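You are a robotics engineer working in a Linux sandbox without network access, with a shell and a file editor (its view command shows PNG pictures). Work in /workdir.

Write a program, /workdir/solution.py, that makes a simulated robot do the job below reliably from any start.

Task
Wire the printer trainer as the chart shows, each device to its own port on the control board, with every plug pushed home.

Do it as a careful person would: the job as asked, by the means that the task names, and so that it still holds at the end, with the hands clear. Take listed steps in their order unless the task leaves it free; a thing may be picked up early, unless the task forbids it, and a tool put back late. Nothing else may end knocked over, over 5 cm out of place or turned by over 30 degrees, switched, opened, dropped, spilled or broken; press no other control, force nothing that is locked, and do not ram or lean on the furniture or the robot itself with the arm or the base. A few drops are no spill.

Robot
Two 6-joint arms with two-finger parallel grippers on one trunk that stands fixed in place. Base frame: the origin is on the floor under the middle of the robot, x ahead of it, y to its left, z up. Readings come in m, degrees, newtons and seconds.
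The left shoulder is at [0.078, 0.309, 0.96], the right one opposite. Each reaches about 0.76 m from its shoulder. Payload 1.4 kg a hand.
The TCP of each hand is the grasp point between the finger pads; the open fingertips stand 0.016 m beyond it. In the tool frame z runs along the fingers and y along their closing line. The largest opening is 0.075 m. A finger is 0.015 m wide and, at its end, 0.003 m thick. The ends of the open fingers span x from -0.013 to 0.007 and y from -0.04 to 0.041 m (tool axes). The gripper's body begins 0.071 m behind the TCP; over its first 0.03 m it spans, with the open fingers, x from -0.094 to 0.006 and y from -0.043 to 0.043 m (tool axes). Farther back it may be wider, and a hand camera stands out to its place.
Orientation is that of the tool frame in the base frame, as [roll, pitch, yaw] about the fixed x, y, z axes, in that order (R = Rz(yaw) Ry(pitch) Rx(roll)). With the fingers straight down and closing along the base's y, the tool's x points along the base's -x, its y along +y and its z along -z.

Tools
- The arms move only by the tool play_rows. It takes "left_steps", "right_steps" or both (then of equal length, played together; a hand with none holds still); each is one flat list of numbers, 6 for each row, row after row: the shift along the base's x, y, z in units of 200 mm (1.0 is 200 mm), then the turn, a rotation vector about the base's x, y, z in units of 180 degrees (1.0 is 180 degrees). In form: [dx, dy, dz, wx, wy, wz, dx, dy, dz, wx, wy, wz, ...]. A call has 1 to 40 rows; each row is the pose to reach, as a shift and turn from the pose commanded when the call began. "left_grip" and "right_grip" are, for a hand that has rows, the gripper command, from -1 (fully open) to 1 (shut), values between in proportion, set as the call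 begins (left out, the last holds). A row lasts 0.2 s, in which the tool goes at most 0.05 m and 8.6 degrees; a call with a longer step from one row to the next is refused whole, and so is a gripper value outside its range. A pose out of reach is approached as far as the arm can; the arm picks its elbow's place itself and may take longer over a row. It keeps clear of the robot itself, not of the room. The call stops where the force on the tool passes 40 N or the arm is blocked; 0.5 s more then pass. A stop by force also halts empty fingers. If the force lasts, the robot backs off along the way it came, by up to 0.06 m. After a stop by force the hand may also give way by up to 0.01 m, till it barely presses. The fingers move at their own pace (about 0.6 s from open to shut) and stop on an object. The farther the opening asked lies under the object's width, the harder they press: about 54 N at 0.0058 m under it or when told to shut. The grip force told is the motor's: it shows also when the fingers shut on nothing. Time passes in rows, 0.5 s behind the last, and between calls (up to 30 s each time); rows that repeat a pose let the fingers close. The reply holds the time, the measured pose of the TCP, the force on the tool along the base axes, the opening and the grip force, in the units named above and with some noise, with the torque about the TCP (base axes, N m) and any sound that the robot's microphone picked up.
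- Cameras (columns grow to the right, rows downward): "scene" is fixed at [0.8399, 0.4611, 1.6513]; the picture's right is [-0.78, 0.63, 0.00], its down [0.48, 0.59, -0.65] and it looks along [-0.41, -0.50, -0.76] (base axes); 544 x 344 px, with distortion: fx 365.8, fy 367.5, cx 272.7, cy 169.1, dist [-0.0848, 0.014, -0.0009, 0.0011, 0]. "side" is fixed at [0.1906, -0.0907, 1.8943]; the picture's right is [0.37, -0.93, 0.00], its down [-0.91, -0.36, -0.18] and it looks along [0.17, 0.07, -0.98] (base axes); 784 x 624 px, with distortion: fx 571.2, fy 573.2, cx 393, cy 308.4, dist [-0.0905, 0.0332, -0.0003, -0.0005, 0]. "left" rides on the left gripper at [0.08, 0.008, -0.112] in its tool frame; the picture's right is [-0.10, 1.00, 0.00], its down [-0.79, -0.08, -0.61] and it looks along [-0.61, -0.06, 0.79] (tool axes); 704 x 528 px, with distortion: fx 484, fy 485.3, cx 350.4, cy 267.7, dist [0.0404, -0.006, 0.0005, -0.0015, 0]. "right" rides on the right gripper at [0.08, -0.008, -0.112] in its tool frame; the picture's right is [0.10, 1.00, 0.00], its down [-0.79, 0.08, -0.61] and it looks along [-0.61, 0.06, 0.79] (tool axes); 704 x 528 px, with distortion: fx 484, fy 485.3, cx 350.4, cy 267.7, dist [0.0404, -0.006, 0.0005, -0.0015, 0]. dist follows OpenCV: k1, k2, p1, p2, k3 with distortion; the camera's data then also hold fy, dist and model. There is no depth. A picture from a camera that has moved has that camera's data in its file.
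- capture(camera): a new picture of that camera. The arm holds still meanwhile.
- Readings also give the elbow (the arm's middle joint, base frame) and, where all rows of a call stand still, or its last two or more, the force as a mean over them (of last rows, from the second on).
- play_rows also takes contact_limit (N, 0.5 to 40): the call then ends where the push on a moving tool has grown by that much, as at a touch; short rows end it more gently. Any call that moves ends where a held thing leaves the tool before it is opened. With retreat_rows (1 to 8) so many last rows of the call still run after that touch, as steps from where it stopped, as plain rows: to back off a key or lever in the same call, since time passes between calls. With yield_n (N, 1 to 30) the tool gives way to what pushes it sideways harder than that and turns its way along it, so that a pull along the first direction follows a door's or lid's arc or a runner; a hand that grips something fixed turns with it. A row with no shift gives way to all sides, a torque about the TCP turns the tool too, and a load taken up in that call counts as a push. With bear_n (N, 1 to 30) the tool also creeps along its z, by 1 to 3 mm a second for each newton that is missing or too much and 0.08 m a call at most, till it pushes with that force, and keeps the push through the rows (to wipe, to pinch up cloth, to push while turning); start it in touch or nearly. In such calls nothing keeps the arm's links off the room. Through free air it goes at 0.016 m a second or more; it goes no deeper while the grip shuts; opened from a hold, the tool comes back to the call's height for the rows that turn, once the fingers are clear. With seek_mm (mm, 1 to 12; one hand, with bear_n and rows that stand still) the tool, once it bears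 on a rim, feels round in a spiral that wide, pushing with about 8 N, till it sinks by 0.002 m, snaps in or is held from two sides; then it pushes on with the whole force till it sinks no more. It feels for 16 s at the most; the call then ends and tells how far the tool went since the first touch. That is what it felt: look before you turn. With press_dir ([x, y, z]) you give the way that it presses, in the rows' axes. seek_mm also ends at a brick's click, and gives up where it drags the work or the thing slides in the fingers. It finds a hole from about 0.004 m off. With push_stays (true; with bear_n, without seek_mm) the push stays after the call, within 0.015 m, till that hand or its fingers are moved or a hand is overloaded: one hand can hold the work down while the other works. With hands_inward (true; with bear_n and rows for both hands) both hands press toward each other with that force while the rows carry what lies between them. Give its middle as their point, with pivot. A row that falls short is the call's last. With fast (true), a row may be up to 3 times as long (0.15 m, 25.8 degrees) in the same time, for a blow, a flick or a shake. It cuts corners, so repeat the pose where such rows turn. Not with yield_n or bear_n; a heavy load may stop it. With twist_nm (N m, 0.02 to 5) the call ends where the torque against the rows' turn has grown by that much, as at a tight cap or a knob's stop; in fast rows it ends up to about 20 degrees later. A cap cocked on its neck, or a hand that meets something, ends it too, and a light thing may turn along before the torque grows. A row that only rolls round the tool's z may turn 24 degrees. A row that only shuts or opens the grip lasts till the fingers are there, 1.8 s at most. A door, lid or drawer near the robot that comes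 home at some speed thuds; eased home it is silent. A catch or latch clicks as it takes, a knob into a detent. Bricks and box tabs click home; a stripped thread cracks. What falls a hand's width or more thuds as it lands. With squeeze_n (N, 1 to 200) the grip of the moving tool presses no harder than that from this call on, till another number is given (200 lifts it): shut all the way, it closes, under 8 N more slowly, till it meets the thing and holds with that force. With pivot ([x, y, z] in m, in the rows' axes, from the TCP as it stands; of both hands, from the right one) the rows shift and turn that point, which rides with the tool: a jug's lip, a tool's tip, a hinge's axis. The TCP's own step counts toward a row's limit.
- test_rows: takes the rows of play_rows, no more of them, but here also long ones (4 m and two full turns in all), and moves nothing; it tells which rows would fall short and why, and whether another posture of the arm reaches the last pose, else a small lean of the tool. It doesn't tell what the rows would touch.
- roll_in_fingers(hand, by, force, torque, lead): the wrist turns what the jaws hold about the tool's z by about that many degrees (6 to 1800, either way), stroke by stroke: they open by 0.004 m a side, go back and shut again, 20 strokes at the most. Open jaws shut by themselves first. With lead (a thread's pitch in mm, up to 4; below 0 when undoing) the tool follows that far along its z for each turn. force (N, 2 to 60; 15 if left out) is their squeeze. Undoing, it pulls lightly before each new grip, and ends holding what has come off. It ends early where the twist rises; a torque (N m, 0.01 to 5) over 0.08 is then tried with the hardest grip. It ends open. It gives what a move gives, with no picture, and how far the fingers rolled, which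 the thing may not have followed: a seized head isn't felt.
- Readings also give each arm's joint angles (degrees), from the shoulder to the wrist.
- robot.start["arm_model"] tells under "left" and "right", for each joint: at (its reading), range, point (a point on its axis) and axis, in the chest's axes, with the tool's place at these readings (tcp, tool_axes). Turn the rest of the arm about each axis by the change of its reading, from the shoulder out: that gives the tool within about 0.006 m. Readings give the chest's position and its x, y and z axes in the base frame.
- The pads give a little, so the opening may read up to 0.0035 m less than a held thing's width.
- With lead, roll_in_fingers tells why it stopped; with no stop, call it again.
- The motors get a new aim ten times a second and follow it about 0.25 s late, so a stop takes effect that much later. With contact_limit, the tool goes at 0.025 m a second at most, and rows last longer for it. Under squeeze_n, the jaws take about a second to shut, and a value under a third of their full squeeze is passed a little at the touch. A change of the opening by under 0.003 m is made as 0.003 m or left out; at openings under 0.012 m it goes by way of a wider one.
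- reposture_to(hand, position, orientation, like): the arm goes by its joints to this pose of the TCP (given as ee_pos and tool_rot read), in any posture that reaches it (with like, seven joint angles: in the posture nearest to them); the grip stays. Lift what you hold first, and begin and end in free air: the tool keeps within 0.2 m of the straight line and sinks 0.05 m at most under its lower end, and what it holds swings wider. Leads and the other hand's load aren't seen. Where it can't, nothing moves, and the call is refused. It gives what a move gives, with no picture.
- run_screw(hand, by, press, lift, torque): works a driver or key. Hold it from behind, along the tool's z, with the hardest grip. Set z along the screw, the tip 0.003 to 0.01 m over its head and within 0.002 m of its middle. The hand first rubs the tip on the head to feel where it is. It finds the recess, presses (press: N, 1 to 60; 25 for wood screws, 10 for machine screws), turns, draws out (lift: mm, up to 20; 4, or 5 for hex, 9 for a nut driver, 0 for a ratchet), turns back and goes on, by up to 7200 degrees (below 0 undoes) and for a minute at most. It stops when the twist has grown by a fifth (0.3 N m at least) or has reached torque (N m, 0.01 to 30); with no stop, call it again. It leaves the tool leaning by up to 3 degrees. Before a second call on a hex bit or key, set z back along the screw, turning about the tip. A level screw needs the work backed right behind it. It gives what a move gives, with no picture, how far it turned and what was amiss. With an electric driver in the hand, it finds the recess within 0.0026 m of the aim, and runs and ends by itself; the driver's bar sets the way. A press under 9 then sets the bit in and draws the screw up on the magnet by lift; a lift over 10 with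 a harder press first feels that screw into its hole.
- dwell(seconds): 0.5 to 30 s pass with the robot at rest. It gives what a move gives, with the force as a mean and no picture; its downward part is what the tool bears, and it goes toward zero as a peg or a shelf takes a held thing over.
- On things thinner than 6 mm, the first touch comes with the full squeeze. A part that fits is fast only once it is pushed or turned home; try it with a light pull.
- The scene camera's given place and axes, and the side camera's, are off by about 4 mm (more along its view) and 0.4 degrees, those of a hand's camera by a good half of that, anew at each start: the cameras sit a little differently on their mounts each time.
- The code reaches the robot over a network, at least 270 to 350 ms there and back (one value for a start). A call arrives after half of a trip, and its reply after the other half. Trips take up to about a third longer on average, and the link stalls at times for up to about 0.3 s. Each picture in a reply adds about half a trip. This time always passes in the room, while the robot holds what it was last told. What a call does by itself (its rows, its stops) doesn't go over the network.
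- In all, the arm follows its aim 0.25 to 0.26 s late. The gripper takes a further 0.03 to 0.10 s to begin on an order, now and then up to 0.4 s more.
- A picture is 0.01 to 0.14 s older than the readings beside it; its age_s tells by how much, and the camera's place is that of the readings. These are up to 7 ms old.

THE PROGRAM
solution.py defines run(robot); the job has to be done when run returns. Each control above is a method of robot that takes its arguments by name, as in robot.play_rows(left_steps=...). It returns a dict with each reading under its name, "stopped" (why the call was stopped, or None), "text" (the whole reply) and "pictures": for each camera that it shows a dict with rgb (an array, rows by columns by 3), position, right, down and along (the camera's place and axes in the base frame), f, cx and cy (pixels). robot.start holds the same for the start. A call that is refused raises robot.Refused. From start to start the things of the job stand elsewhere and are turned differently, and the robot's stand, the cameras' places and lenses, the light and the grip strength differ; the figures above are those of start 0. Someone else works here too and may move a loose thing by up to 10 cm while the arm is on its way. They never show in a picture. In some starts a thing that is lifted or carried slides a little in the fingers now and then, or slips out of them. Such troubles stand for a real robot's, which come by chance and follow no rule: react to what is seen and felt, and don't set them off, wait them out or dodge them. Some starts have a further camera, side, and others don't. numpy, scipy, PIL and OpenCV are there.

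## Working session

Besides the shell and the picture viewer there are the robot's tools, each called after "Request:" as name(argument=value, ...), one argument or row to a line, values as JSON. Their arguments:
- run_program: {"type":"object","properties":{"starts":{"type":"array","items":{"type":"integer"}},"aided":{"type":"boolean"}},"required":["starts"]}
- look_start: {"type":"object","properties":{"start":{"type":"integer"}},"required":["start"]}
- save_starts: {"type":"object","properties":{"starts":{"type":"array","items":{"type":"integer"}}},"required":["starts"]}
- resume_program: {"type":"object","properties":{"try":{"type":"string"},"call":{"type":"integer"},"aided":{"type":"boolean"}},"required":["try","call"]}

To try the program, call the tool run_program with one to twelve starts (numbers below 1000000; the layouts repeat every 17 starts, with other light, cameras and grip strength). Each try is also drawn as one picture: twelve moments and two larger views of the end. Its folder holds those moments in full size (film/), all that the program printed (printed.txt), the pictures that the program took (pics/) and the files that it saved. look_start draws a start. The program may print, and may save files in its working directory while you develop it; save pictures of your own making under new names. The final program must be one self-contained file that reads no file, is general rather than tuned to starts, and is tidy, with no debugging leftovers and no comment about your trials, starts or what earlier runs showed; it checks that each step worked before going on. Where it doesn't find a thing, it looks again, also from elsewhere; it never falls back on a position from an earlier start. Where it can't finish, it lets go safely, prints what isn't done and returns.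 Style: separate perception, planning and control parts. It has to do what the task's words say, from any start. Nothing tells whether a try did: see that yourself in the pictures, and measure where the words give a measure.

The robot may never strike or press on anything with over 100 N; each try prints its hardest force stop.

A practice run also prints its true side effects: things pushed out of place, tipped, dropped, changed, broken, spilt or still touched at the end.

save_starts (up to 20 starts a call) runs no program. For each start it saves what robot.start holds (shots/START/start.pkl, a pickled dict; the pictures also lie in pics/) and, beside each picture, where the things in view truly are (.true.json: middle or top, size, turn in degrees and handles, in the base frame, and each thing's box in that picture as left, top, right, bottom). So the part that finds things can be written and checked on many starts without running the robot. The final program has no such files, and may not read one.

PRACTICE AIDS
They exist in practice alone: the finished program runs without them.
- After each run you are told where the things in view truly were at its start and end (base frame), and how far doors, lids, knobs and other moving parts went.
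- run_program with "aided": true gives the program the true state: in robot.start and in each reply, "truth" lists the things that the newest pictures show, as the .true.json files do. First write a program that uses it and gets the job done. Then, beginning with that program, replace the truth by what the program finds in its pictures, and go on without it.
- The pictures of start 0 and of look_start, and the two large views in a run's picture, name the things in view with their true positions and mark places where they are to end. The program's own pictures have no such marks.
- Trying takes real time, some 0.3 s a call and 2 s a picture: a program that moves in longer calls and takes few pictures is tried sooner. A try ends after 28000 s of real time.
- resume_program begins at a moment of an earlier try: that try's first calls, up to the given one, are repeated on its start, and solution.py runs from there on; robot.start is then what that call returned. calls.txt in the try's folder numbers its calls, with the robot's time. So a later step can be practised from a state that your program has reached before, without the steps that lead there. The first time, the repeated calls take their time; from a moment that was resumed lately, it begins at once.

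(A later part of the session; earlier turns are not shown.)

```bash
cd /workdir && cat dev/s.sh; cat dev/en.py | head -40; cat dev/dbg.py; grep -n "share\b\|\.step\b\|\.total\|\.views\b\|\.why\|self\.quality\|slid\b" src/*.py
```

```text
python3 /workdir/dev/sum.py "$@" | grep -v -E "Traceback|time limit" | sed 's/!pivot this hand cannot get to its sock/!cannot/; s/!take fingers did not close on plug/!empty/; s/!refind is not where it was seen/!gone/; s/!round no loose [a-z]* plug was found/!notfound/; s/!approach has turned away/!turned/; s/!inspect does not sit well in fingers/!sit/; s/!insert is tipped too far to be seen we/!overtipped/; s/ t0 RAKE/ RAKE/' | cut -c1-170
import re,sys,glob,numpy as np
rows=[]
for run in sys.argv[1:]:
  for f in sorted(glob.glob('runs/%s_start*/out.txt'%run)):
    L=open(f).read().split('\n')
    for i,l in enumerate(L):
        m=re.match(r' *(\d+) .*enter -> (.*) (True|False) \[(.*?)\].* slid (\d) \[(.*?)\]',l)
        if not m: continue
        res='-'
        for k in L[i+1:i+40]:
            if 'push_home ->' in k: res='SNAP' if 'SNAP' in k else 'MISS'; break
            if 'enter ->' in k or 'look' in k: break
        hd=side=None
        for k in L[i-1:i-25:-1]:
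            if 'inspect ->' in k and side is None: side='side' in k
            q=re.search(r'look -> \w+ \[.*?\] \[(.*?)\]',k)
            if q: hd=q[1]; break
        rows.append((f.split('/')[1][:3]+'_'+f.split('start')[1].split('/')[0],int(m[1]),m[2],res,int(m[5]),np.array(m[6].split(),float),np.array(m[4].split(),float),' '.join(hd.split()),side))
print(len(rows),'tries;',sum(r[3]=='SNAP' for r in rows),'snaps; two presses',sum(r[4]==5 for r in rows),'of which snaps',sum(r[4]==5 and r[3]=='SNAP' for r in rows))
for r in rows:
    if r[3]!='SNAP': print(*r)
S=np.array([r[5] for r in rows if r[3]=='SNAP']); print(np.percentile(S,[2,10,50,90,98],0).round(1))
import sys,pickle,time
np.set_printoptions(precision=2,suppress=True,linewidth=200)
T0=time.time(); LIMIT=1e9
class Count:
    def __init__(s,robot,n=0): s._r=robot; s.n=n; s.start=robot.start; s.Refused=robot.Refused; s.t=0; s.truth=None; s.keys=set(); s.stops=0
    def __getattr__(s,k):
        if k.startswith('__'): raise AttributeError(k)
        f=getattr(s._r,k)
        def g(**kw):
            if time.time()-T0>LIMIT: raise RuntimeError('time limit')
            if s.stops>12: raise RuntimeError('many stops')
            r=f(**kw); s.stops=s.stops*.98+bool(r.get('stopped')); s.n+=1; s.t=r.get('time_s',s.t); s.truth=r.get('truth',s.truth); s.last=r
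            if r.get('stopped') or any('out of reach' in x for x in r): print('   >>',r.get('stopped'),[v for x,v in r.items() if 'out of reach' in x])
            new=[x for x in r if x not in s.keys]; s.keys|=set(r)
            if 0: print('   KEYS',{x:str(r[x])[:150] for x in new if x not in('pictures','truth')})
            return r
        return g
def slim(v):
    d={k:x for k,x in v.__dict__.items() if k!='maps'}; d['rgb']=cv2.imencode('.png',v.rgb)[1]; d['clear']=cv2.imencode('.png',v.clear.astype(np.uint8))[1]; return d
def fat(d):
    v=View.__new__(View); v.__dict__.update(d); v.rgb=cv2.imdecode(d['rgb'],1); v.clear=cv2.imdecode(d['clear'],0)>0
    if 'distortion' in d:
        src=cv2.initUndistortRectifyMap(v.lens,v.distortion,None,v.lens,v.rgb.shape[1::-1],cv2.CV_32FC1)
        v.rgb=cv2.remap(v.rgb,*src,cv2.INTER_CUBIC,borderMode=cv2.BORDER_REPLICATE); v.clear=cv2.remap(v.clear.astype(np.uint8),*src,cv2.INTER_NEAREST,borderMode=cv2.BORDER_REPLICATE)>0; del v.distortion
    return v
src/a_models.py:265:        """The plug's pose in the tool frame, after it has slid by steps[:3] and swivelled by steps[3]."""
src/b_views.py:160:        """Draws the camera's pose onto the edges.  Gives the pose, its information and the share matched."""
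src/b_views.py:162:        weight, information, share = inv(spread), np.zeros((6, 6)), 0.0
src/b_views.py:177:            share = (abs(misses[0]) < 0.7).sum() / len(index)
src/b_views.py:178:        return camera, information, share
src/b_views.py:261:            camera, information, share = edges.fit(view, edges.search(view, expected), expected, spread, (8, 6, 4, 3, 2, 2))
src/b_views.py:263:            camera, information, share = edges.fit(view, expected, expected, spread, (7, 4, 3, 2, 2))
src/b_views.py:264:            if 0 < share < 0.65:
src/b_views.py:266:                if other[2] > share + 0.08:
src/b_views.py:267:                    camera, information, share = other
src/b_views.py:269:        view.share, view.step = share, step
src/b_views.py:270:        if share < (0.5 if self.pictures < 4 else 0.35) or step @ inv(wide) @ step > 40:
src/c_plugs.py:31:    return {kind: packed(share) for kind, share in maps.items()}
src/c_plugs.py:341:        plug.total = (votes + prior)[best]; plug.views = len(showing)
src/c_plugs.py:417:HOLD_SPREADS = np.array([[1.5 * MM, 0.7 * MM, 3 * DEG], [5 * MM, 1.5 * MM, 28 * DEG]])  # if it has stayed, or slid
src/c_plugs.py:424:    The hold stays gauged unless the plug has slid.
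src/c_plugs.py:441:        stayed, slid = (-0.5 * ((changes / spread) ** 2).sum(1) for spread in HOLD_SPREADS)
src/c_plugs.py:442:        prior = np.logaddexp(stayed + 3 * hold.gauged, slid) - 0.5 * (depth / (7 * MM)) ** 2
src/d_cables.py:90:        plug.why = (max(link, -99), paired)
src/d_cables.py:94:            plug.why += (moved * 1e3, norm(plug.middle() - socket.free_end) * 1e3, odds[-1])
src/g_task.py:364:        self.quality = quality
src/g_task.py:522:            self.slid = forces[-1] + (forces[0] == 5), -short, off[2]
```

```bash
cd /workdir && cat src/e_planning.py | sed -n 1,290p
```

```text
# ====================================================================================== PLANNING
# ---------------------------------------------------------------------------------------- free room

PARTITION = -0.56  # the hands keep left of this y
STAND = np.array([0.14, 0.845])  # the robot's own stand reaches to this x and z of the base frame
HAND_BULK = np.r_[grid(np.linspace(-94, 6, 6), np.linspace(-43, 43, 5), [-71]), grid([-94, 6], [-43, 0, 43], [-101]),
                  grid([64, 96], [-22, 0, 22], [-96, -128]), grid([-100, -44, 12], [-55, 0, 55], [-140, -210])] * MM
PALM, CAMERA = np.array([[[-94, -43, -250], [6, 43, -71]], [[0, -22, -250], [96, 22, -96]]]) * MM
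FINGERTIPS, FINGER_SHANKS = np.array([16, 9, 2]) * MM, np.array([-6, -14, -26, -40, -55]) * MM
LOOKING_GAP = 13 * MM  # hides little of a picture and cannot pinch a cable


def finger_points(gap, heights, count):
    """Points on both faces of both fingers, at these values of the tool's z."""
    thick, back = (np.interp(-heights, -FINGER[:, 0], FINGER[:, k]) for k in (1, 2))
    return np.concatenate([np.c_[FINGER_EDGE + part * (back - FINGER_EDGE), side * (gap / 2 + face * thick), heights]
                           for part, side, face in grid(np.linspace(0, 1, count), [-1, 1], [0, 1])])


def finger_sweep(opening, width):
    """Points that the fingertips pass through as they close on a thing of this width."""
    return np.concatenate([finger_points(gap, FINGERTIPS, 3) for gap in np.linspace(opening, width + 6 * MM, 3)])


class Room:
    """Where one arm can go."""

    def __init__(self, calibration, relief, spare=4 * DEG):
        self.calibration, self.relief = calibration, relief
        self.spare = spare  # of each joint's travel

    def clearance(self, tools, gap):
        """How far the hand could sink from these poses."""
        bulk = carry(tools, HAND_BULK)
        heights = [self.relief.clearance(carry(tools, finger_points(gap, FINGERTIPS, 4)), 2 * MM).min(-1),
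                   self.relief.clearance(carry(tools, finger_points(gap, FINGER_SHANKS, 6)), 4 * MM).min(-1) - 2 * MM,
                   self.relief.clearance(bulk, 12 * MM).min(-1) - 10 * MM]
        return np.where(bulk[..., 1].min(-1) > PARTITION, np.min(heights, 0), -1)

    def arm_clear(self, q):
        """Whether the arm's links are clear of the room, and its hand of the robot's stand and shoulder."""
        kinematics = self.calibration.kinematics
        skeleton = kinematics.skeleton(q)
        hand = carry(kinematics.forward(q), np.r_[HAND_BULK, finger_points(45 * MM, FINGERTIPS[:1], 2)])
        joints = carry(inv(self.calibration.place()), skeleton[..., 1:, :])
        return (((joints[..., 1] > PARTITION + 0.04) & (self.relief.clearance(joints, 0.05) > 0.05)).all(-1)
                & (norm(np.maximum(hand[..., ::2] - STAND, 0), axis=-1).min(-1) > 0.045)
                & (norm(hand - skeleton[..., :1, :], axis=-1).min(-1) > 0.06))

    def strain(self, tools):
        """Cost of tool poses: it grows toward the joints' limits, and is infinite out of reach."""
        q = self.calibration.posture(tools, margin=self.spare)
        reached, q = ~np.isnan(q[..., 0]), np.nan_to_num(q)
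        low, high = self.calibration.kinematics.limits
        spare = np.minimum(np.minimum(q - low, high - q).min(-1), (q[..., 2] - 20 * DEG) / 2)
        return np.where(reached & self.arm_clear(q), 1.5 * ramp(spare, 16 * DEG, 3 * DEG) ** 2, np.inf)

    def hidden(self, tools, points):
        """Whether something stands between the hand's camera and each point."""
        ways = unit((tools @ self.calibration.mount())[:, :3, 3] - points)
        line = points[:, None] + ways[:, None] * np.arange(24, 80, 5)[:, None] * MM
        return self.relief.clearance(line, 4 * MM).min(1) < 0


# ---------------------------------------------------------------------------------------- paths

FREE_HEIGHT, CARRYING_HEIGHT, HANGING_HEIGHT = 0.16, 0.125, 0.33


def tether(frames, anchor):
    """Cost of carrying a plug to these poses while the anchor socket holds its lead's other end."""
    if anchor is None:
        return 0
    bend = 30 * MM
    ends, root = (plug_tail(frame) - bend * frame[..., :3, 2] for frame in (frames, seated(anchor)))
    span = norm(ends - root + (CARRYING_HEIGHT - plug_middle(frames)[..., 2:]) * UP, axis=-1) + 2 * bend
    return np.where(span < CABLE_LENGTH - 15 * MM, 2.5 * ramp(span, CABLE_LENGTH - 65 * MM, CABLE_LENGTH - 15 * MM), np.inf)


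def bent(kinematics, q, places):
    """Postures near q with the pinch at these places; the tool tilts only where a joint has no more travel."""
    low, high = kinematics.limits + [[2 * DEG], [-2 * DEG]]
    low[2] = LEAST_ELBOW
    goal, weights = pose(places, kinematics.forward(q)[:, :3, :3]), np.repeat([1, 0.04], 3)
    for _ in range(12):
        miss = offset(goal, kinematics.forward(q) @ pose(PINCH)) * weights
        slope, free = kinematics.jacobian(q, PINCH) * weights[:, None], np.ones(q.shape, bool)
        for _ in range(2):
            moving = np.swapaxes(slope, 1, 2) * free[..., None]
            step = np.linalg.solve(moving @ np.swapaxes(moving, 1, 2) + 1e-5 * np.eye(6), moving @ miss[..., None])[..., 0]
            free &= ~((q <= low) & (step < 0) | (q >= high) & (step > 0))
        q = np.clip(q + step / np.maximum(abs(step).max(1, keepdims=True) / 0.25, 1), low, high)
    return q


def plan_path(room, start, goal, height, gap):
    """Postures that lead straight up to a height, across, and straight down to the goal."""
    kinematics, trainer = room.calibration.kinematics, room.calibration.place()
    ends = (kinematics.forward(np.array([start, goal])) @ pose(PINCH))[:, :3, 3]
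    middle = carry(inv(trainer), ends).mean(0)
    options = []
    for extra, detour in ((0, 0), (0, 0.08), (0.04, 0.04), (0.04, 0.16), (0.1, 0.1), (0.1, 0.24)):
        tops = np.maximum(ends, [-9, -9, TABLE_HEIGHT + height + extra])
        places, progress = [], []
        for end, top, part in zip(ends, tops, (0, 1)):
            count = int(np.ceil((top - end)[2] / 0.022))
            places.append(np.linspace(end, top, count + 1)[1:])
            progress.append(np.full(count, part))
        count = 1 + int(max(norm(tops[1] - tops[0]) / 0.036, abs(goal - start).max() / 0.11))
        parts = np.arange(1, count + 1) / count
        aside = trainer[:3, :3] @ unit(([-0.3, 0, 0] - middle) * [1, 1, 0]) * detour
        across = tops[0] + np.outer(parts, tops[1] - tops[0]) + np.outer(np.sin(parts * np.pi), aside)
        places = np.r_[places[0], across, places[1][-2::-1]]
        progress = np.r_[progress[0], parts, progress[1][1:]]
        path = bent(kinematics, start + np.outer(progress, goal - start), places)
        crossing = path[(progress > 0) & (progress < 1)]
        free = (room.clearance(room.calibration.tool(crossing), gap) * room.arm_clear(crossing)).min() if count > 1 else 1
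        options.append((free, path))
        if free > 0.03:
            break
    free, path = max(options, key=lambda option: option[0])
    if free <= 0:
        raise Setback('there is no clear way for the hand')
    return np.r_[path[abs(path - goal).max(1) > 0.3 * DEG], [goal]]


# ---------------------------------------------------------------------------------------- views

VIEWPOINTS = grid(np.arange(-0.2, 0.21, 0.05), np.arange(-0.45, 0.46, 0.05), [0.14, 0.19],
                  np.arange(-120, 121, 30) * DEG, np.array([-35, -12, 8, 28]) * DEG)


def plan_view(room, blank, spots, earlier, posture, facing=UP):
    """The posture whose picture tells most of the spots that the earlier ones have not; also its worth.

    blank is a view of this arm's camera, with the fingers masked; the spots are best seen from where they are facing.
    """
    tools = pose(VIEWPOINTS[:, :3], hand_turn(*VIEWPOINTS[:, 3:].T))
    tools = tools[norm(VIEWPOINTS[:, :2] - np.median(spots[:, :2], 0), axis=1) < 0.4]
    tools = tools[room.strain(tools) < 1]
    tools = tools[room.clearance(tools, LOOKING_GAP) > 0.045]
    if not len(tools):
        return None, 0.0
    cameras = tools @ room.calibration.mount()
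    middle = cv2.erode(packed(blank.clear), np.ones((41, 41), np.uint8))
    toward = cameras[:, None, :3, 3] - spots
    ways = unit(toward)
    worth = sample(middle, blank.pixels(carry(inv(cameras), spots))) * (0.25 / norm(toward, axis=-1)) ** 1.3
    worth *= ramp(ways @ facing, 0.2, 0.8)
    for reach in (15 * MM, 35 * MM):
        worth *= np.where(room.relief.clearance(spots + reach * ways) > 0, 1, 0.3)
    for sight in earlier:
        angle = np.arccos(np.clip((ways * unit(sight.eye - spots)).sum(-1), -1, 1))
        worth *= np.where(sight.shows(spots), 0.8 * ramp(angle, 3 * DEG, 45 * DEG), 1)
    landmarks = np.array([socket.mouth for pair in make_connections() for socket in pair] + list(corners(*PLATE)[1::2]))
    shown = sample(middle, blank.pixels(carry(inv(cameras), landmarks))).sum(1)
    postures = room.calibration.posture(tools)
    worth = worth.mean(1) * (0.6 + 0.4 * ramp(shown, 0, 4)) * np.exp(-0.08 * abs(postures - posture).max(1))
    return postures[worth.argmax()], worth.max()


def draw_spots(places, weights, count=100):
    """Places drawn evenly by their weights."""
    total = np.cumsum(weights)
    return places[np.searchsorted(total, (np.arange(count) + 0.5) / count * total[-1])]


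# ---------------------------------------------------------------------------------------- seats

SEATING_ANGLES, SEATING_RANGE = np.array([15, 21, 28, 37]) * DEG, np.array([3, 36]) * DEG
SEATING_COSTS = np.array([0.3, 0, 0.5, 1.5])


def pinched(colour, angle, sideways, bend=0):
    """A hold as it is aimed for."""
    return Hold(colour, PINCH + 4.5 * MM * about(1, angle)[:, 2], angle, sideways, bend=bend * (not sideways))


def bends_away(hold, tools):
    """Whether the held plug's lead bends away from the robot; its free end then does not stay on the bare table."""
    return hold.bend * tools[..., 0, 1] > 0


class Entry:
    """How a held plug goes into its seat corner first, which finds the hole from millimetres away.

    The corner is on the camera's side of the nose (side 1) or on the other (side -1).
    """

    def __init__(self, hold, socket, seat, side):
        self.socket, self.seat, self.side = socket, seat, side
        upright = shifted(seat @ inv(hold.frame()), NOSE_LENGTH * UP)
        ahead = unit(upright[:3, 0] * [1, 1, 0]) * side
        aside = np.cross(UP, ahead)
        self.ways = ways = np.array([ahead, aside * np.sign(aside @ [-1, -0.1, 0])])  # to that corner of the hole
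        halves = abs(ways @ seat[:3, :3]) @ nose_box(hold.colour)[1]
        corner = pose(seat[:3, 3] + halves @ ways)
        tilts = np.outer(np.linspace(1, 0, 7), np.arcsin(0.9 * MM / halves) @ np.cross(UP, ways))
        self.tools = corner @ pose(turn=rotation(tilts)) @ inv(corner) @ upright  # as it is stood up on the corner
        self.corner = (inv(upright) @ corner)[:3, 3]  # in the tool frame
        self.landing = shifted(self.tools[0], -np.minimum(halves + 0.3 * MM, 4.5 * MM) @ ways)


def plan_seat(room, hold, sockets, start, shunned=()):
    """The best way to push a held plug into one of the sockets: (cost, entry)."""
    usual = -1 if hold.angle > 5 * DEG else 1
    entries = [Entry(hold, socket, seated(socket, turn), side)
               for socket, turn, side in itertools.product(sockets, (np.pi / 2, -np.pi / 2), (-1, 1))]
    seats, landings = np.array([(entry.seat, entry.landing) for entry in entries]).swapaxes(0, 1)
    tools = seats @ inv(hold.frame())
    costs = room.strain(tools) + room.strain(shifted(landings, 0.025 * UP)) + 12 * norm(seats[:, :3, 3] - start, axis=1)
    costs += np.where(np.minimum(*room.clearance(np.array([tools, landings]), hold.width())) > 0, 0, np.inf)
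    costs += 0.8 * room.hidden(landings, seats[:, :3, 3]) + 4 * bends_away(hold, tools)
    costs += [2.5 * (entry.side != usual) + 0.7 * sum(np.allclose(entry.seat, seat) for seat in shunned) for entry in entries]
    return costs.min(), entries[costs.argmin()]


def plan_sweep(room, hold, seat, count):
    """Two tool poses between which the held plug's nose brushes over a mouth; the way differs with the count."""
    upright = shifted(seat @ inv(hold.frame()), (NOSE_LENGTH + 1.5 * MM) * UP)
    ways = level(np.roll([0, 90, 180, 270, 45, 225, 135, 315], -count) * DEG)
    ends = shifted(np.broadcast_to(upright, (2, 8, 4, 4)), np.array([-ways, ways]) * 17 * MM)
    usable = (np.isfinite(room.strain(ends)) & (room.clearance(ends, hold.width()) > 0)).all(0)
    return ends[:, usable.argmax()] if usable.any() else None


def plan_tipping(room, hold, sockets, start):
    """To which angle a held plug had best be tipped: (cost of seating it then, socket, angle)."""
    plans = [plan_seat(room, hold.turned(angle), sockets, start) for angle in SEATING_ANGLES]
    costs = np.array([plan[0] for plan in plans]) + SEATING_COSTS
    best = costs.argmin()
    return costs[best] + np.minimum(costs[:3] - min(costs[best], 99), 1.5).mean(), plans[best][1].socket, SEATING_ANGLES[best]


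# ---------------------------------------------------------------------------------------- pivots

@dataclass
class Wall:
    """A spot on an upright face of the trainer, to push a plug's lip against; fields may hold many."""
    spot: np.ndarray
    normal: np.ndarray
    slide: np.ndarray  # how far the lip may go above and below the spot
    heading: np.ndarray  # of the hand
    stoop: np.ndarray  # how far the hand may lean toward the wall

    def __getitem__(self, index):
        return Wall(*(field[index] for field in vars(self).values()))

    def lean(self, start, angle):
        """The hand's lean when a plug has been tipped from one angle to another: first it stands up, then the hand."""
        return np.maximum(-np.clip(start - 42 * DEG, 0, self.stoop), np.minimum(26 * DEG - angle, 10 * DEG))

    def against(self, hold, angle):
        """Tool poses with the lip of the held plug, swivelled to an angle, on the spot."""
        return pose(self.spot, hand_turn(self.heading, self.lean(hold.angle, angle))) @ pose(-hold.lip(angle))

    def apart(self, tool, hold, angle):
        return (carry(tool, hold.lip(np.atleast_1d(angle))) - self.spot) @ self.normal


def make_walls():
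    motors = [MOTOR + device.mouth * [0, 1, 0] for _, device in make_connections() if device.colour == 'black']
    rows = []
    for box, slide in [(PLATE, 2.5 * MM), (BOARD, 2 * MM)] + [(motor, 4 * MM) for motor in motors]:
        (near, right, _), (far, left, top) = box
        xs, ys = (np.linspace(low + 14 * MM, high - 14 * MM, round((high - low) / (20 * MM)))
                  for low, high in ((near, far), (right, left)))
        rows += [grid(x, y, [top - 2.4 * slide], [way], [slide], np.array([-15, 0, 15]) * DEG, np.array([24, 35]) * DEG)
                 for x, y, way in ((xs, [left], np.pi / 2), (xs, [right], -np.pi / 2), ([far], ys, 0), ([near], ys, np.pi))]
    rows = np.vstack(rows)
    rows = rows[norm(rows[:, :3] - SWITCH.mean(0), axis=1) > 48 * MM]
    return Wall(rows[:, :3], level(rows[:, 3]), rows[:, 4], rows[:, 3] + rows[:, 5], rows[:, 6])


WALLS = make_walls()


def plan_pivot(room, hold, angle, start, socket, anchor, crowding, bias):
    """The best spot for tipping a held plug to an angle on its way to a socket: (cost, wall)."""
    ways, lip = level(WALLS.heading), hold.lip(hold.angle)
    first, last = (shifted(WALLS.against(hold, stage), ways * back) for stage, back in ((hold.angle, 7 * MM), (angle, 1 * MM)))
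    lever = (first[:, :3, :3] @ (SWIVEL - lip))[:, 2]
    costs = room.strain(first) + room.strain(last) + bias(first) + 20 * (1 - (ways * WALLS.normal).sum(1))
    costs += 8 * norm(WALLS.spot - start, axis=1) + 2 * norm(WALLS.spot - socket.mouth, axis=1)
    costs += ramp(lever, 15 * MM, 0) * np.interp(WALLS.slide, [2 * MM, 4 * MM], [5, 2]) + 1.5 * (WALLS.slide < 2.2 * MM)
    costs += tether(first @ hold.frame(), anchor) + 2.5 * (hold.sideways and hold.colour == 'black') * (WALLS.slide < 3 * MM)
    usable = np.flatnonzero(np.isfinite(costs))
    walls, first, last = WALLS[usable], first[usable], last[usable]
```

```bash
cd /workdir && cat src/e_planning.py | sed -n 291,560p
```

```text
    run_up = walls.spot[:, None] + grid(np.arange(6, 40, 6), [-8, 0, 8], [-2]) * MM @ np.swapaxes(about(2, walls.heading), 1, 2)
    hand = np.minimum(*(room.clearance(tools, hold.width()) for tools in (first, last)))
    plug = room.relief.clearance(carry(first, Plug(hold.colour, hold.frame()).solid())).min(1)
    free = np.min([hand, plug + 3 * MM, room.relief.clearance(run_up[:, 3:9]).min(1)], 0)
    costs[usable] += np.where(free > 0, 2 * ramp(free, 4 * MM, 0) + 3 * crowding(run_up).mean(1), np.inf)
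    return costs.min(), WALLS[costs.argmin()]


# ---------------------------------------------------------------------------------------- grasps

def relaying_cost(plug, sockets):
    """Cost of having to bring a plug elsewhere and take it anew."""
    return 6 + 12 * min(norm(socket.mouth - plug.middle()) for socket in sockets)


@dataclass
class Grasp:
    tool: np.ndarray
    hold: Hold
    opening: float
    cost: float
    by_cable: bool

    def above(self, height):
        """The tool's pose before it, drawn back as steeply as the fingers' plane allows."""
        return shifted(self.tool, height * unit(UP - self.tool[2, 1] * self.tool[:3, 1]))


class Outlook:
    """What it will cost one arm to get a plug into one of the sockets, by how it has taken hold of it."""
    ANGLES = np.array([15, 23, 31]) * DEG

    def __init__(self, room, plug, sockets, anchor):
        start = plug.middle()
        self.relaying = relaying_cost(plug, sockets)
        self.direct, self.pivoted = {}, {}
        for sideways in (False, True):
            seats = [plan_seat(room, pinched(plug.colour, angle, sideways, plug.bend), sockets, start) for angle in self.ANGLES]
            self.direct[sideways] = np.array([seat[0] for seat in seats]) + [0.8, 0.5, 0.8]
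            hold = pinched(plug.colour, 75 * DEG, sideways, plug.bend)
            cost, socket, angle = plan_tipping(room, hold, sockets, start)
            more, _ = plan_pivot(room, hold, angle, start, socket, anchor, lambda points: 0 * points[..., 0], lambda tools: 0)
            self.pivoted[sideways] = cost + 0.3 + 0.7 * more

    def cost(self, angle, sideways):
        nearest = abs(angle[:, None] - self.ANGLES).argmin(1)
        direct = np.where(sideways, self.direct[True][nearest], self.direct[False][nearest])
        pivoted = np.where(sideways, self.pivoted[True], self.pivoted[False]) + 2.5 * ramp(angle, 78 * DEG, 100 * DEG)
        costs = np.select([angle < 12 * DEG, angle < 33 * DEG, angle < 100 * DEG], [np.inf, direct, pivoted], np.inf)
        return np.minimum(costs, self.relaying + ramp(abs(abs(angle) - 75 * DEG), 15 * DEG, 75 * DEG))


def hand_turns(frame):
    """Ways of holding the hand over a long thing with this pose; also their leans and rolls."""
    flat = frame[:3, 2] if abs(frame[2, 2]) < 0.85 else frame[:3, 0]
    lattice = grid(bearing(flat) + np.arange(0, 360, 12) * DEG, np.arange(-35, 36, 10) * DEG, np.arange(-30, 31, 15) * DEG)
    return hand_turn(*lattice.T), lattice[:, 1], lattice[:, 2]


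def brushing(tools, gap, course):
    """How surely the hand, coming down to these poses, would push a plug away by its cable (0 to 1)."""
    points = (course[:, None] - np.arange(0, 0.05, 0.008)[:, None] * UP).reshape(-1, 3)
    local = carry(inv(tools), points)
    x, y, z = np.moveaxis(local, -1, 0)
    thick, back = (np.interp(-z, -FINGER[:, 0], FINGER[:, k]) for k in (1, 2))
    across = abs(y) - gap / 2
    depths = [np.min([FINGER[0, 0] - z, FINGER_EDGE - x, x - back, across, thick - across], 0) + 2 * MM]
    depths += [np.minimum(local - low, high - local).min(-1) + 8 * MM for low, high in (PALM, CAMERA)]
    touch = ramp(np.max(depths, 0), -3 * MM, 3 * MM) * (1 + ramp(np.max(depths[1:], 0), 10 * MM, 50 * MM))
    return (touch.reshape(len(tools), len(course), -1).max(2) * np.exp(-np.arange(len(course)) * Trail.STEP / 0.3)).max(1)


def plan_grasp(room, plug, course, outlook, crowding, bias, cable=None):
    """The best grasp of a plug by its body, or by the stretch of its cable with the given pose; else None.

    bias(tools) adds costs of the caller's own.
    """
    frame = plug.frame if cable is None else cable
    turns, leans, rolls = hand_turns(frame)
    axes = np.swapaxes(turns, 1, 2) @ frame[:3, :3]
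    skew, faces = np.arcsin(np.minimum(abs(axes[:, 1, 2]), 1)), abs(axes[:, 1, :2])
    angle, sideways = np.arctan2(axes[:, 0, 2], axes[:, 2, 2]), faces[:, 0] > faces[:, 1]
    # A plug that is twisted till the fingers meet it across its diagonal jams there.
    diagonal = np.arctan2(PLUG_THICKNESS, plug_width(plug.colour))
    twist = np.arctan2(faces.min(1), faces.max(1)) / np.where(sideways, np.pi / 2 - diagonal, diagonal) * (cable is None)
    if cable is None:
        middle, width, depth = plug.middle(), plug_width(plug.colour), 7.5 * MM
        tools = pose(middle, turns) @ pose(-PINCH - 4.5 * MM * about(1, angle)[..., 2])
        costs = outlook.cost(angle, sideways) + 0.5 * sideways
    else:
        width, depth = 2 * CABLE_RADIUS, 6.5 * MM
        tools = pose(cable[:3, 3], turns) @ pose([2 * MM, 0, -6 * MM])
        costs = outlook.relaying + 1.5 + 30 * norm(cable[:3, 3] - plug.middle()) + ramp(abs(abs(angle) - 80 * DEG), 0, 60 * DEG)
    costs = costs + (skew / (20 * DEG)) ** 2 + (twist / 0.5) ** 2 + abs(rolls) + 0.3 * abs(leans - 15 * DEG)
    usable = np.flatnonzero((skew < 27 * DEG) & (twist < 0.75))
    costs[usable] += room.strain(tools[usable])
    usable = usable[np.isfinite(costs[usable])]
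    grasps = []
    spans = abs(axes[usable, 1]) @ [PLUG_THICKNESS, width, BODY_LENGTH / 2] if cable is None else width
    for opening in width + np.array([24, 16, 9]) * MM if len(usable) else ():
        extra = 2 * ramp((opening - spans) / 2, 10 * MM, 1 * MM) ** 2
        lift = np.maximum(1 * MM - np.minimum(*(room.clearance(tools[usable], gap) for gap in (opening, width + 3 * MM))), 0)
        lifted = shifted(tools[usable], lift[:, None] * UP)
        total = (costs[usable] + extra + np.where(lift < depth, 1.5 * ramp(lift, depth - 4 * MM, depth), np.inf)
                 + room.strain(shifted(lifted, [0, 0, 0.035])) + bias(lifted)
                 + 4 * crowding(carry(lifted, finger_sweep(opening, width))).mean(1) + 2.5 * brushing(lifted, opening, course))
        best, index = total.argmin(), usable[total.argmin()]
        hold = replace(pinched(plug.colour, angle[index], bool(sideways[index]), plug.bend),
                       middle=carry(inv(lifted[best]), [plug.middle()])[0] * [1, 0, 1])
        grasps.append(Grasp(lifted[best], hold, opening, total[best], cable is not None))
    return min((grasp for grasp in grasps if np.isfinite(grasp.cost)), key=lambda grasp: grasp.cost, default=None)


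def plan_unplugging(room, socket, crowding, bias):
    """The best grasp of a seated plug; the room is to be without that plug."""
    grasps = []
    for sideways, (angle, extra) in itertools.product((False, True), zip(SEATING_ANGLES, SEATING_COSTS)):
        hold = pinched(socket.colour, angle, sideways)
        cost, entry = plan_seat(room, hold, [socket], socket.mouth)
        tool, opening = entry.seat @ inv(hold.frame()), hold.width() + 14 * MM
        cost += extra + sideways + np.sum(bias(tool[None])) + 8 * crowding(carry(tool, finger_sweep(opening, hold.width()))).mean()
        grasps.append(Grasp(tool, hold, opening, cost, False))
    return min(grasps, key=lambda grasp: grasp.cost)


def cable_stretches(course):
    """Poses of stretches of a cable near its plug, with z toward the plug."""
    if len(course) < 18:
        return []
    ways = unit(course[:-2] - course[2:])
    return pose(course[1:-1], plug_turn(bearing(ways), np.arcsin(-ways[:, 2])))[[1, 3, 5, 8, 11, 15]]


@dataclass
class Rake:
    """Tool poses along which the shut fingertips draw a cable, and so its plug, toward open ground."""
    tools: np.ndarray
    push: float  # on the ground
    cost: float


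def plan_rake(room, course, bias):
    """The best way to rake a plug by the course of its cable; else None."""
    index, direction, length, *turns = grid(np.arange(3, 13, 3), np.arange(0, 360, 30) * DEG, [0.05, 0.09], np.arange(-120, 121, 30) * DEG,
                                            np.array([-35, -15, 10]) * DEG, np.array([-25, 0, 25]) * DEG).T
    index, ways = index.astype(int), level(direction)
    points, along = course[index], unit(course[index + 1] - course[index - 1])
    tools = pose(points - 17 * MM * ways - 12 * MM * UP, hand_turn(*turns)) @ pose([1.5 * MM, 0, -FINGER[0, 0]])
    goal = [-0.05, 0.25 * np.sign(course[0, 1]), 0]
    costs = (2 * (ways * along).sum(1) ** 2 + 0.05 * index + 0.5 * abs(turns[2]) + bias(tools)
             + 15 * (norm(points + length[:, None] * ways - goal, axis=1) - norm(points - goal, axis=1) + 0.09))
    costs += room.strain(shifted(tools, 12 * MM * UP))
    usable = np.argsort(costs)[:min(np.isfinite(costs).sum(), 1200)]
    if not len(usable):
        return None
    strokes = np.linspace(0, 1, 9)[:, None, None] * (length[:, None] * ways)[usable]
    tools = shifted(np.broadcast_to(tools[usable], (9, len(usable), 4, 4)), strokes)
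    lift = np.maximum(-room.clearance(tools, 0).min(0), 0)
    tools = shifted(tools, lift[:, None] * UP)
    depth = points[usable, 2] - carry(tools[0], finger_points(0, FINGERTIPS[:1], 2))[..., 2].min(1)
    costs = costs[usable] + room.strain(tools[-1]) + np.where(depth > 0.5 * MM, 0, np.inf)
    best = costs.argmin()
    return Rake(tools[:, best], 3.0 * (depth[best] < 6 * MM), costs[best]) if np.isfinite(costs[best]) else None


# ---------------------------------------------------------------------------------------- places to set a plug down

def plan_touch(room, hold, tool, anchor, crowding, bias):
    """The tool's pose, turned as it is, with the held plug's nose on a bare flat spot nearby; also the spot's height."""
    tip = carry(tool, [hold.tip()])[0]
    spots = grid(np.arange(-0.2, 0.15, 0.008), np.arange(-0.32, 0.32, 0.008), [0])
    spots[:, 2] = -room.relief.clearance(spots)
    rings = spots[:, None] + np.concatenate([level(np.arange(8) * np.pi / 4) * radius for radius in (6 * MM, 14 * MM)])
    bare = (abs(room.relief.clearance(rings)).max(1) < 1 * MM) & (~within(spots, PLATE) | (spots[:, 0] < 0))
    spots, rings = spots[bare], rings[bare]
    tools = shifted(pose(spots - tip) @ tool, 1 * MM * UP)
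    fingers = carry(tools, finger_points(hold.width(), FINGERTIPS, 4))[..., 2].min(1) - spots[:, 2]
    costs = room.strain(tools) + 12 * norm(spots - tip, axis=1) + 5 * crowding(rings + 2 * MM * UP).mean(1) + bias(tools)
    costs += tether(tools @ hold.frame(), anchor) + np.where(room.clearance(tools, hold.width()) > fingers - 1 * MM, 0, np.inf)
    if not np.isfinite(costs).any():
        raise Setback('there is no bare spot to gauge the plug on')
    return tools[costs.argmin()], spots[costs.argmin(), 2]


def taking_cost(takers, spots, directions):
    """How hard it is for the best of the takers (rooms) to grasp plugs that lie on the spots, noses toward the directions."""
    headings = directions + np.pi + np.array([[-20], [0], [20]]) * DEG
    grasps = pose(spots + 2 * MM * UP, hand_turn(headings, 5 * DEG)) @ pose(-PINCH)
    costs = [np.minimum(taker.strain(grasps) + 9 * (taker.clearance(grasps, 32 * MM) < -2 * MM), 1.5).sum(0) for taker in takers]
    return 2 * np.min(costs, 0) if takers else 0


def plan_rest(room, hold, start, takers, sockets, anchor, crowding, bias):
    """The tool's pose for laying a held plug where one of the takers (rooms) can grasp it well; else None."""
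    spots = grid(np.arange(-0.172, 0.17, 0.02), np.arange(-0.38, 0.39, 0.02), [0])
    floors = -room.relief.clearance(spots)
    flat = (-room.relief.clearance(spots, 16 * MM) < floors + 1 * MM) & (floors < BOARD[1, 2] + 1 * MM)
    spots = spots + (floors + PLUG_THICKNESS / 2 + 1 * MM)[:, None] * UP
    costs = (6 * norm(spots - start, axis=1) + 6 * np.min([norm(spots - socket.mouth, axis=1) for socket in sockets], 0)
             + 4 * crowding(spots[:, None] + grid(*[np.arange(-24, 25, 8)] * 2, [-4]) * MM).mean(1)
             + 2.5 * ramp(spots[:, 0], -0.12, -0.18) + 1.5 * ~within(spots, PLATE, 15 * MM) * within(spots, PLATE))
    index, directions = grid(np.flatnonzero(flat), np.arange(0, 360, 20) * DEG).T
    spots, costs, ways = spots[index.astype(int)], costs[index.astype(int)], level(directions)
    if anchor is None:
        loop = spots[:, None] + grid([-0.1, -0.17], [-0.045, 0.045], [0]) @ np.swapaxes(about(2, directions), 1, 2)
        costs += (3 * ~within(loop, TABLE) + 0.8 * within(loop, PLATE) + 3 * (room.relief.clearance(loop, 0.02) < -0.07)).sum(1)
    else:
        costs += 1 - (ways * unit(spots - anchor.mouth)).sum(1)
    lean = np.clip(np.sign(hold.angle) * np.pi / 2 - hold.angle, -35 * DEG, 25 * DEG)
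    tools = pose(spots, hand_turn(directions + np.pi * (hold.angle > 0), lean)) @ pose(-hold.middle)
    costs += room.strain(tools) + bias(tools) + tether(tools @ hold.frame(), anchor)
    usable = np.argsort(costs)[:min(np.isfinite(costs).sum(), 3500)]
    if not len(usable):
        return None
    tools, spots, directions = tools[usable], spots[usable], directions[usable]
    solid = Plug(hold.colour, hold.frame()).solid()
    lift = 1 * MM - np.minimum(room.clearance(tools, 28 * MM), room.relief.clearance(carry(tools, solid)).min(1))
    costs = costs[usable] + 150 * np.maximum(lift, 0)
    costs += taking_cost(takers, spots, directions)
    return shifted(tools[costs.argmin()], max(lift[costs.argmin()], 0) * UP)


def landing_spots(port, wide):
    """Where a lead's hanging end may be let down: spots, its directions there, where it is to hang first, and costs.

    A lead that still has its bend folds up as it comes down.  Any other pushes its end away, which needs a wide berth.
    """
    if wide:
        directions = np.pi + np.array([-85, -70, -55, 55, 70, 85]) * DEG
        spots = port * [1, 1, 0] + 0.2 * level(directions) + 7 * MM * UP
        return spots, directions, spots + 0.05 * level(directions), 3 * ramp(spots[:, 0], -0.13, -0.18)
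    spots = grid(np.array([-175, -190, -155]) * MM, port[1] + np.array([-60, -20, 20, 60]) * MM, [7 * MM])
    asides = spots[:, 1] - port[1]
    return (spots, np.pi - np.sign(asides) * 65 * DEG, spots + [-0.013, 0, 0] + np.outer(0.3 * asides, [0, 1, 0]),
            (abs(asides) < 0.03) + 30 * abs(spots[:, 0] + 0.175))


def plan_layout(room, goal, takers, device, wide, used, crowding):
    """How to bring a plug near a posture so that its lead's other end comes to lie on the bare table.

    Gives postures from high up, where that end hangs free, down to over the goal; also the spot for that end.
    """
    kinematics, calibration, tool = room.calibration.kinematics, room.calibration, room.calibration.tool(goal)
    pinch = carry(tool, [PINCH])[0]
    spots, directions, tops, costs = landing_spots(pinch, wide)
    # The hanging end keeps to the side where the cable leaves the fingers.
    tops = tops * [1, 1, 0] + HANGING_HEIGHT * UP - 0.05 * unit(np.cross(tool[:3, 1], UP))
    places = np.linspace(tops, pinch + 45 * MM * UP, 10).reshape(-1, 3)
    paths = start = np.tile(goal, (len(places), 1))
    for _ in range(2):
        misses = places - carry(calibration.tool(paths), [PINCH])[:, 0]
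        paths = bent(kinematics, start, carry(kinematics.forward(paths), [PINCH])[:, 0] + misses @ calibration.place()[:3, :3].T)
    paths = paths.reshape(10, -1, 6)
    tools = calibration.tool(paths)
    costs += (taking_cost(takers, spots, directions) + 8 * norm(spots - device.mouth, axis=1)
              + 30 * norm(carry(tools[0], [PINCH])[:, 0] - tops, axis=1)
              + 3 * crowding(spots[:, None] + grid(*[np.arange(-24, 25, 8)] * 2, [-3]) * MM).mean(1)
              + (2 + 3 * wide) * (room.relief.clearance(spots, (12 + 10 * wide) * MM) < 0)
              + sum(2 * ramp(norm(spots - spot, axis=1), 0.045, 0) for spot in used))
    costs += np.where((room.arm_clear(paths) & (room.clearance(tools, LOOKING_GAP) > 0)).all(0), 0, np.inf)
    if not np.isfinite(costs).any():
        raise Setback('the lead cannot be laid out')
    return paths[:, costs.argmin()], spots[costs.argmin()]
```

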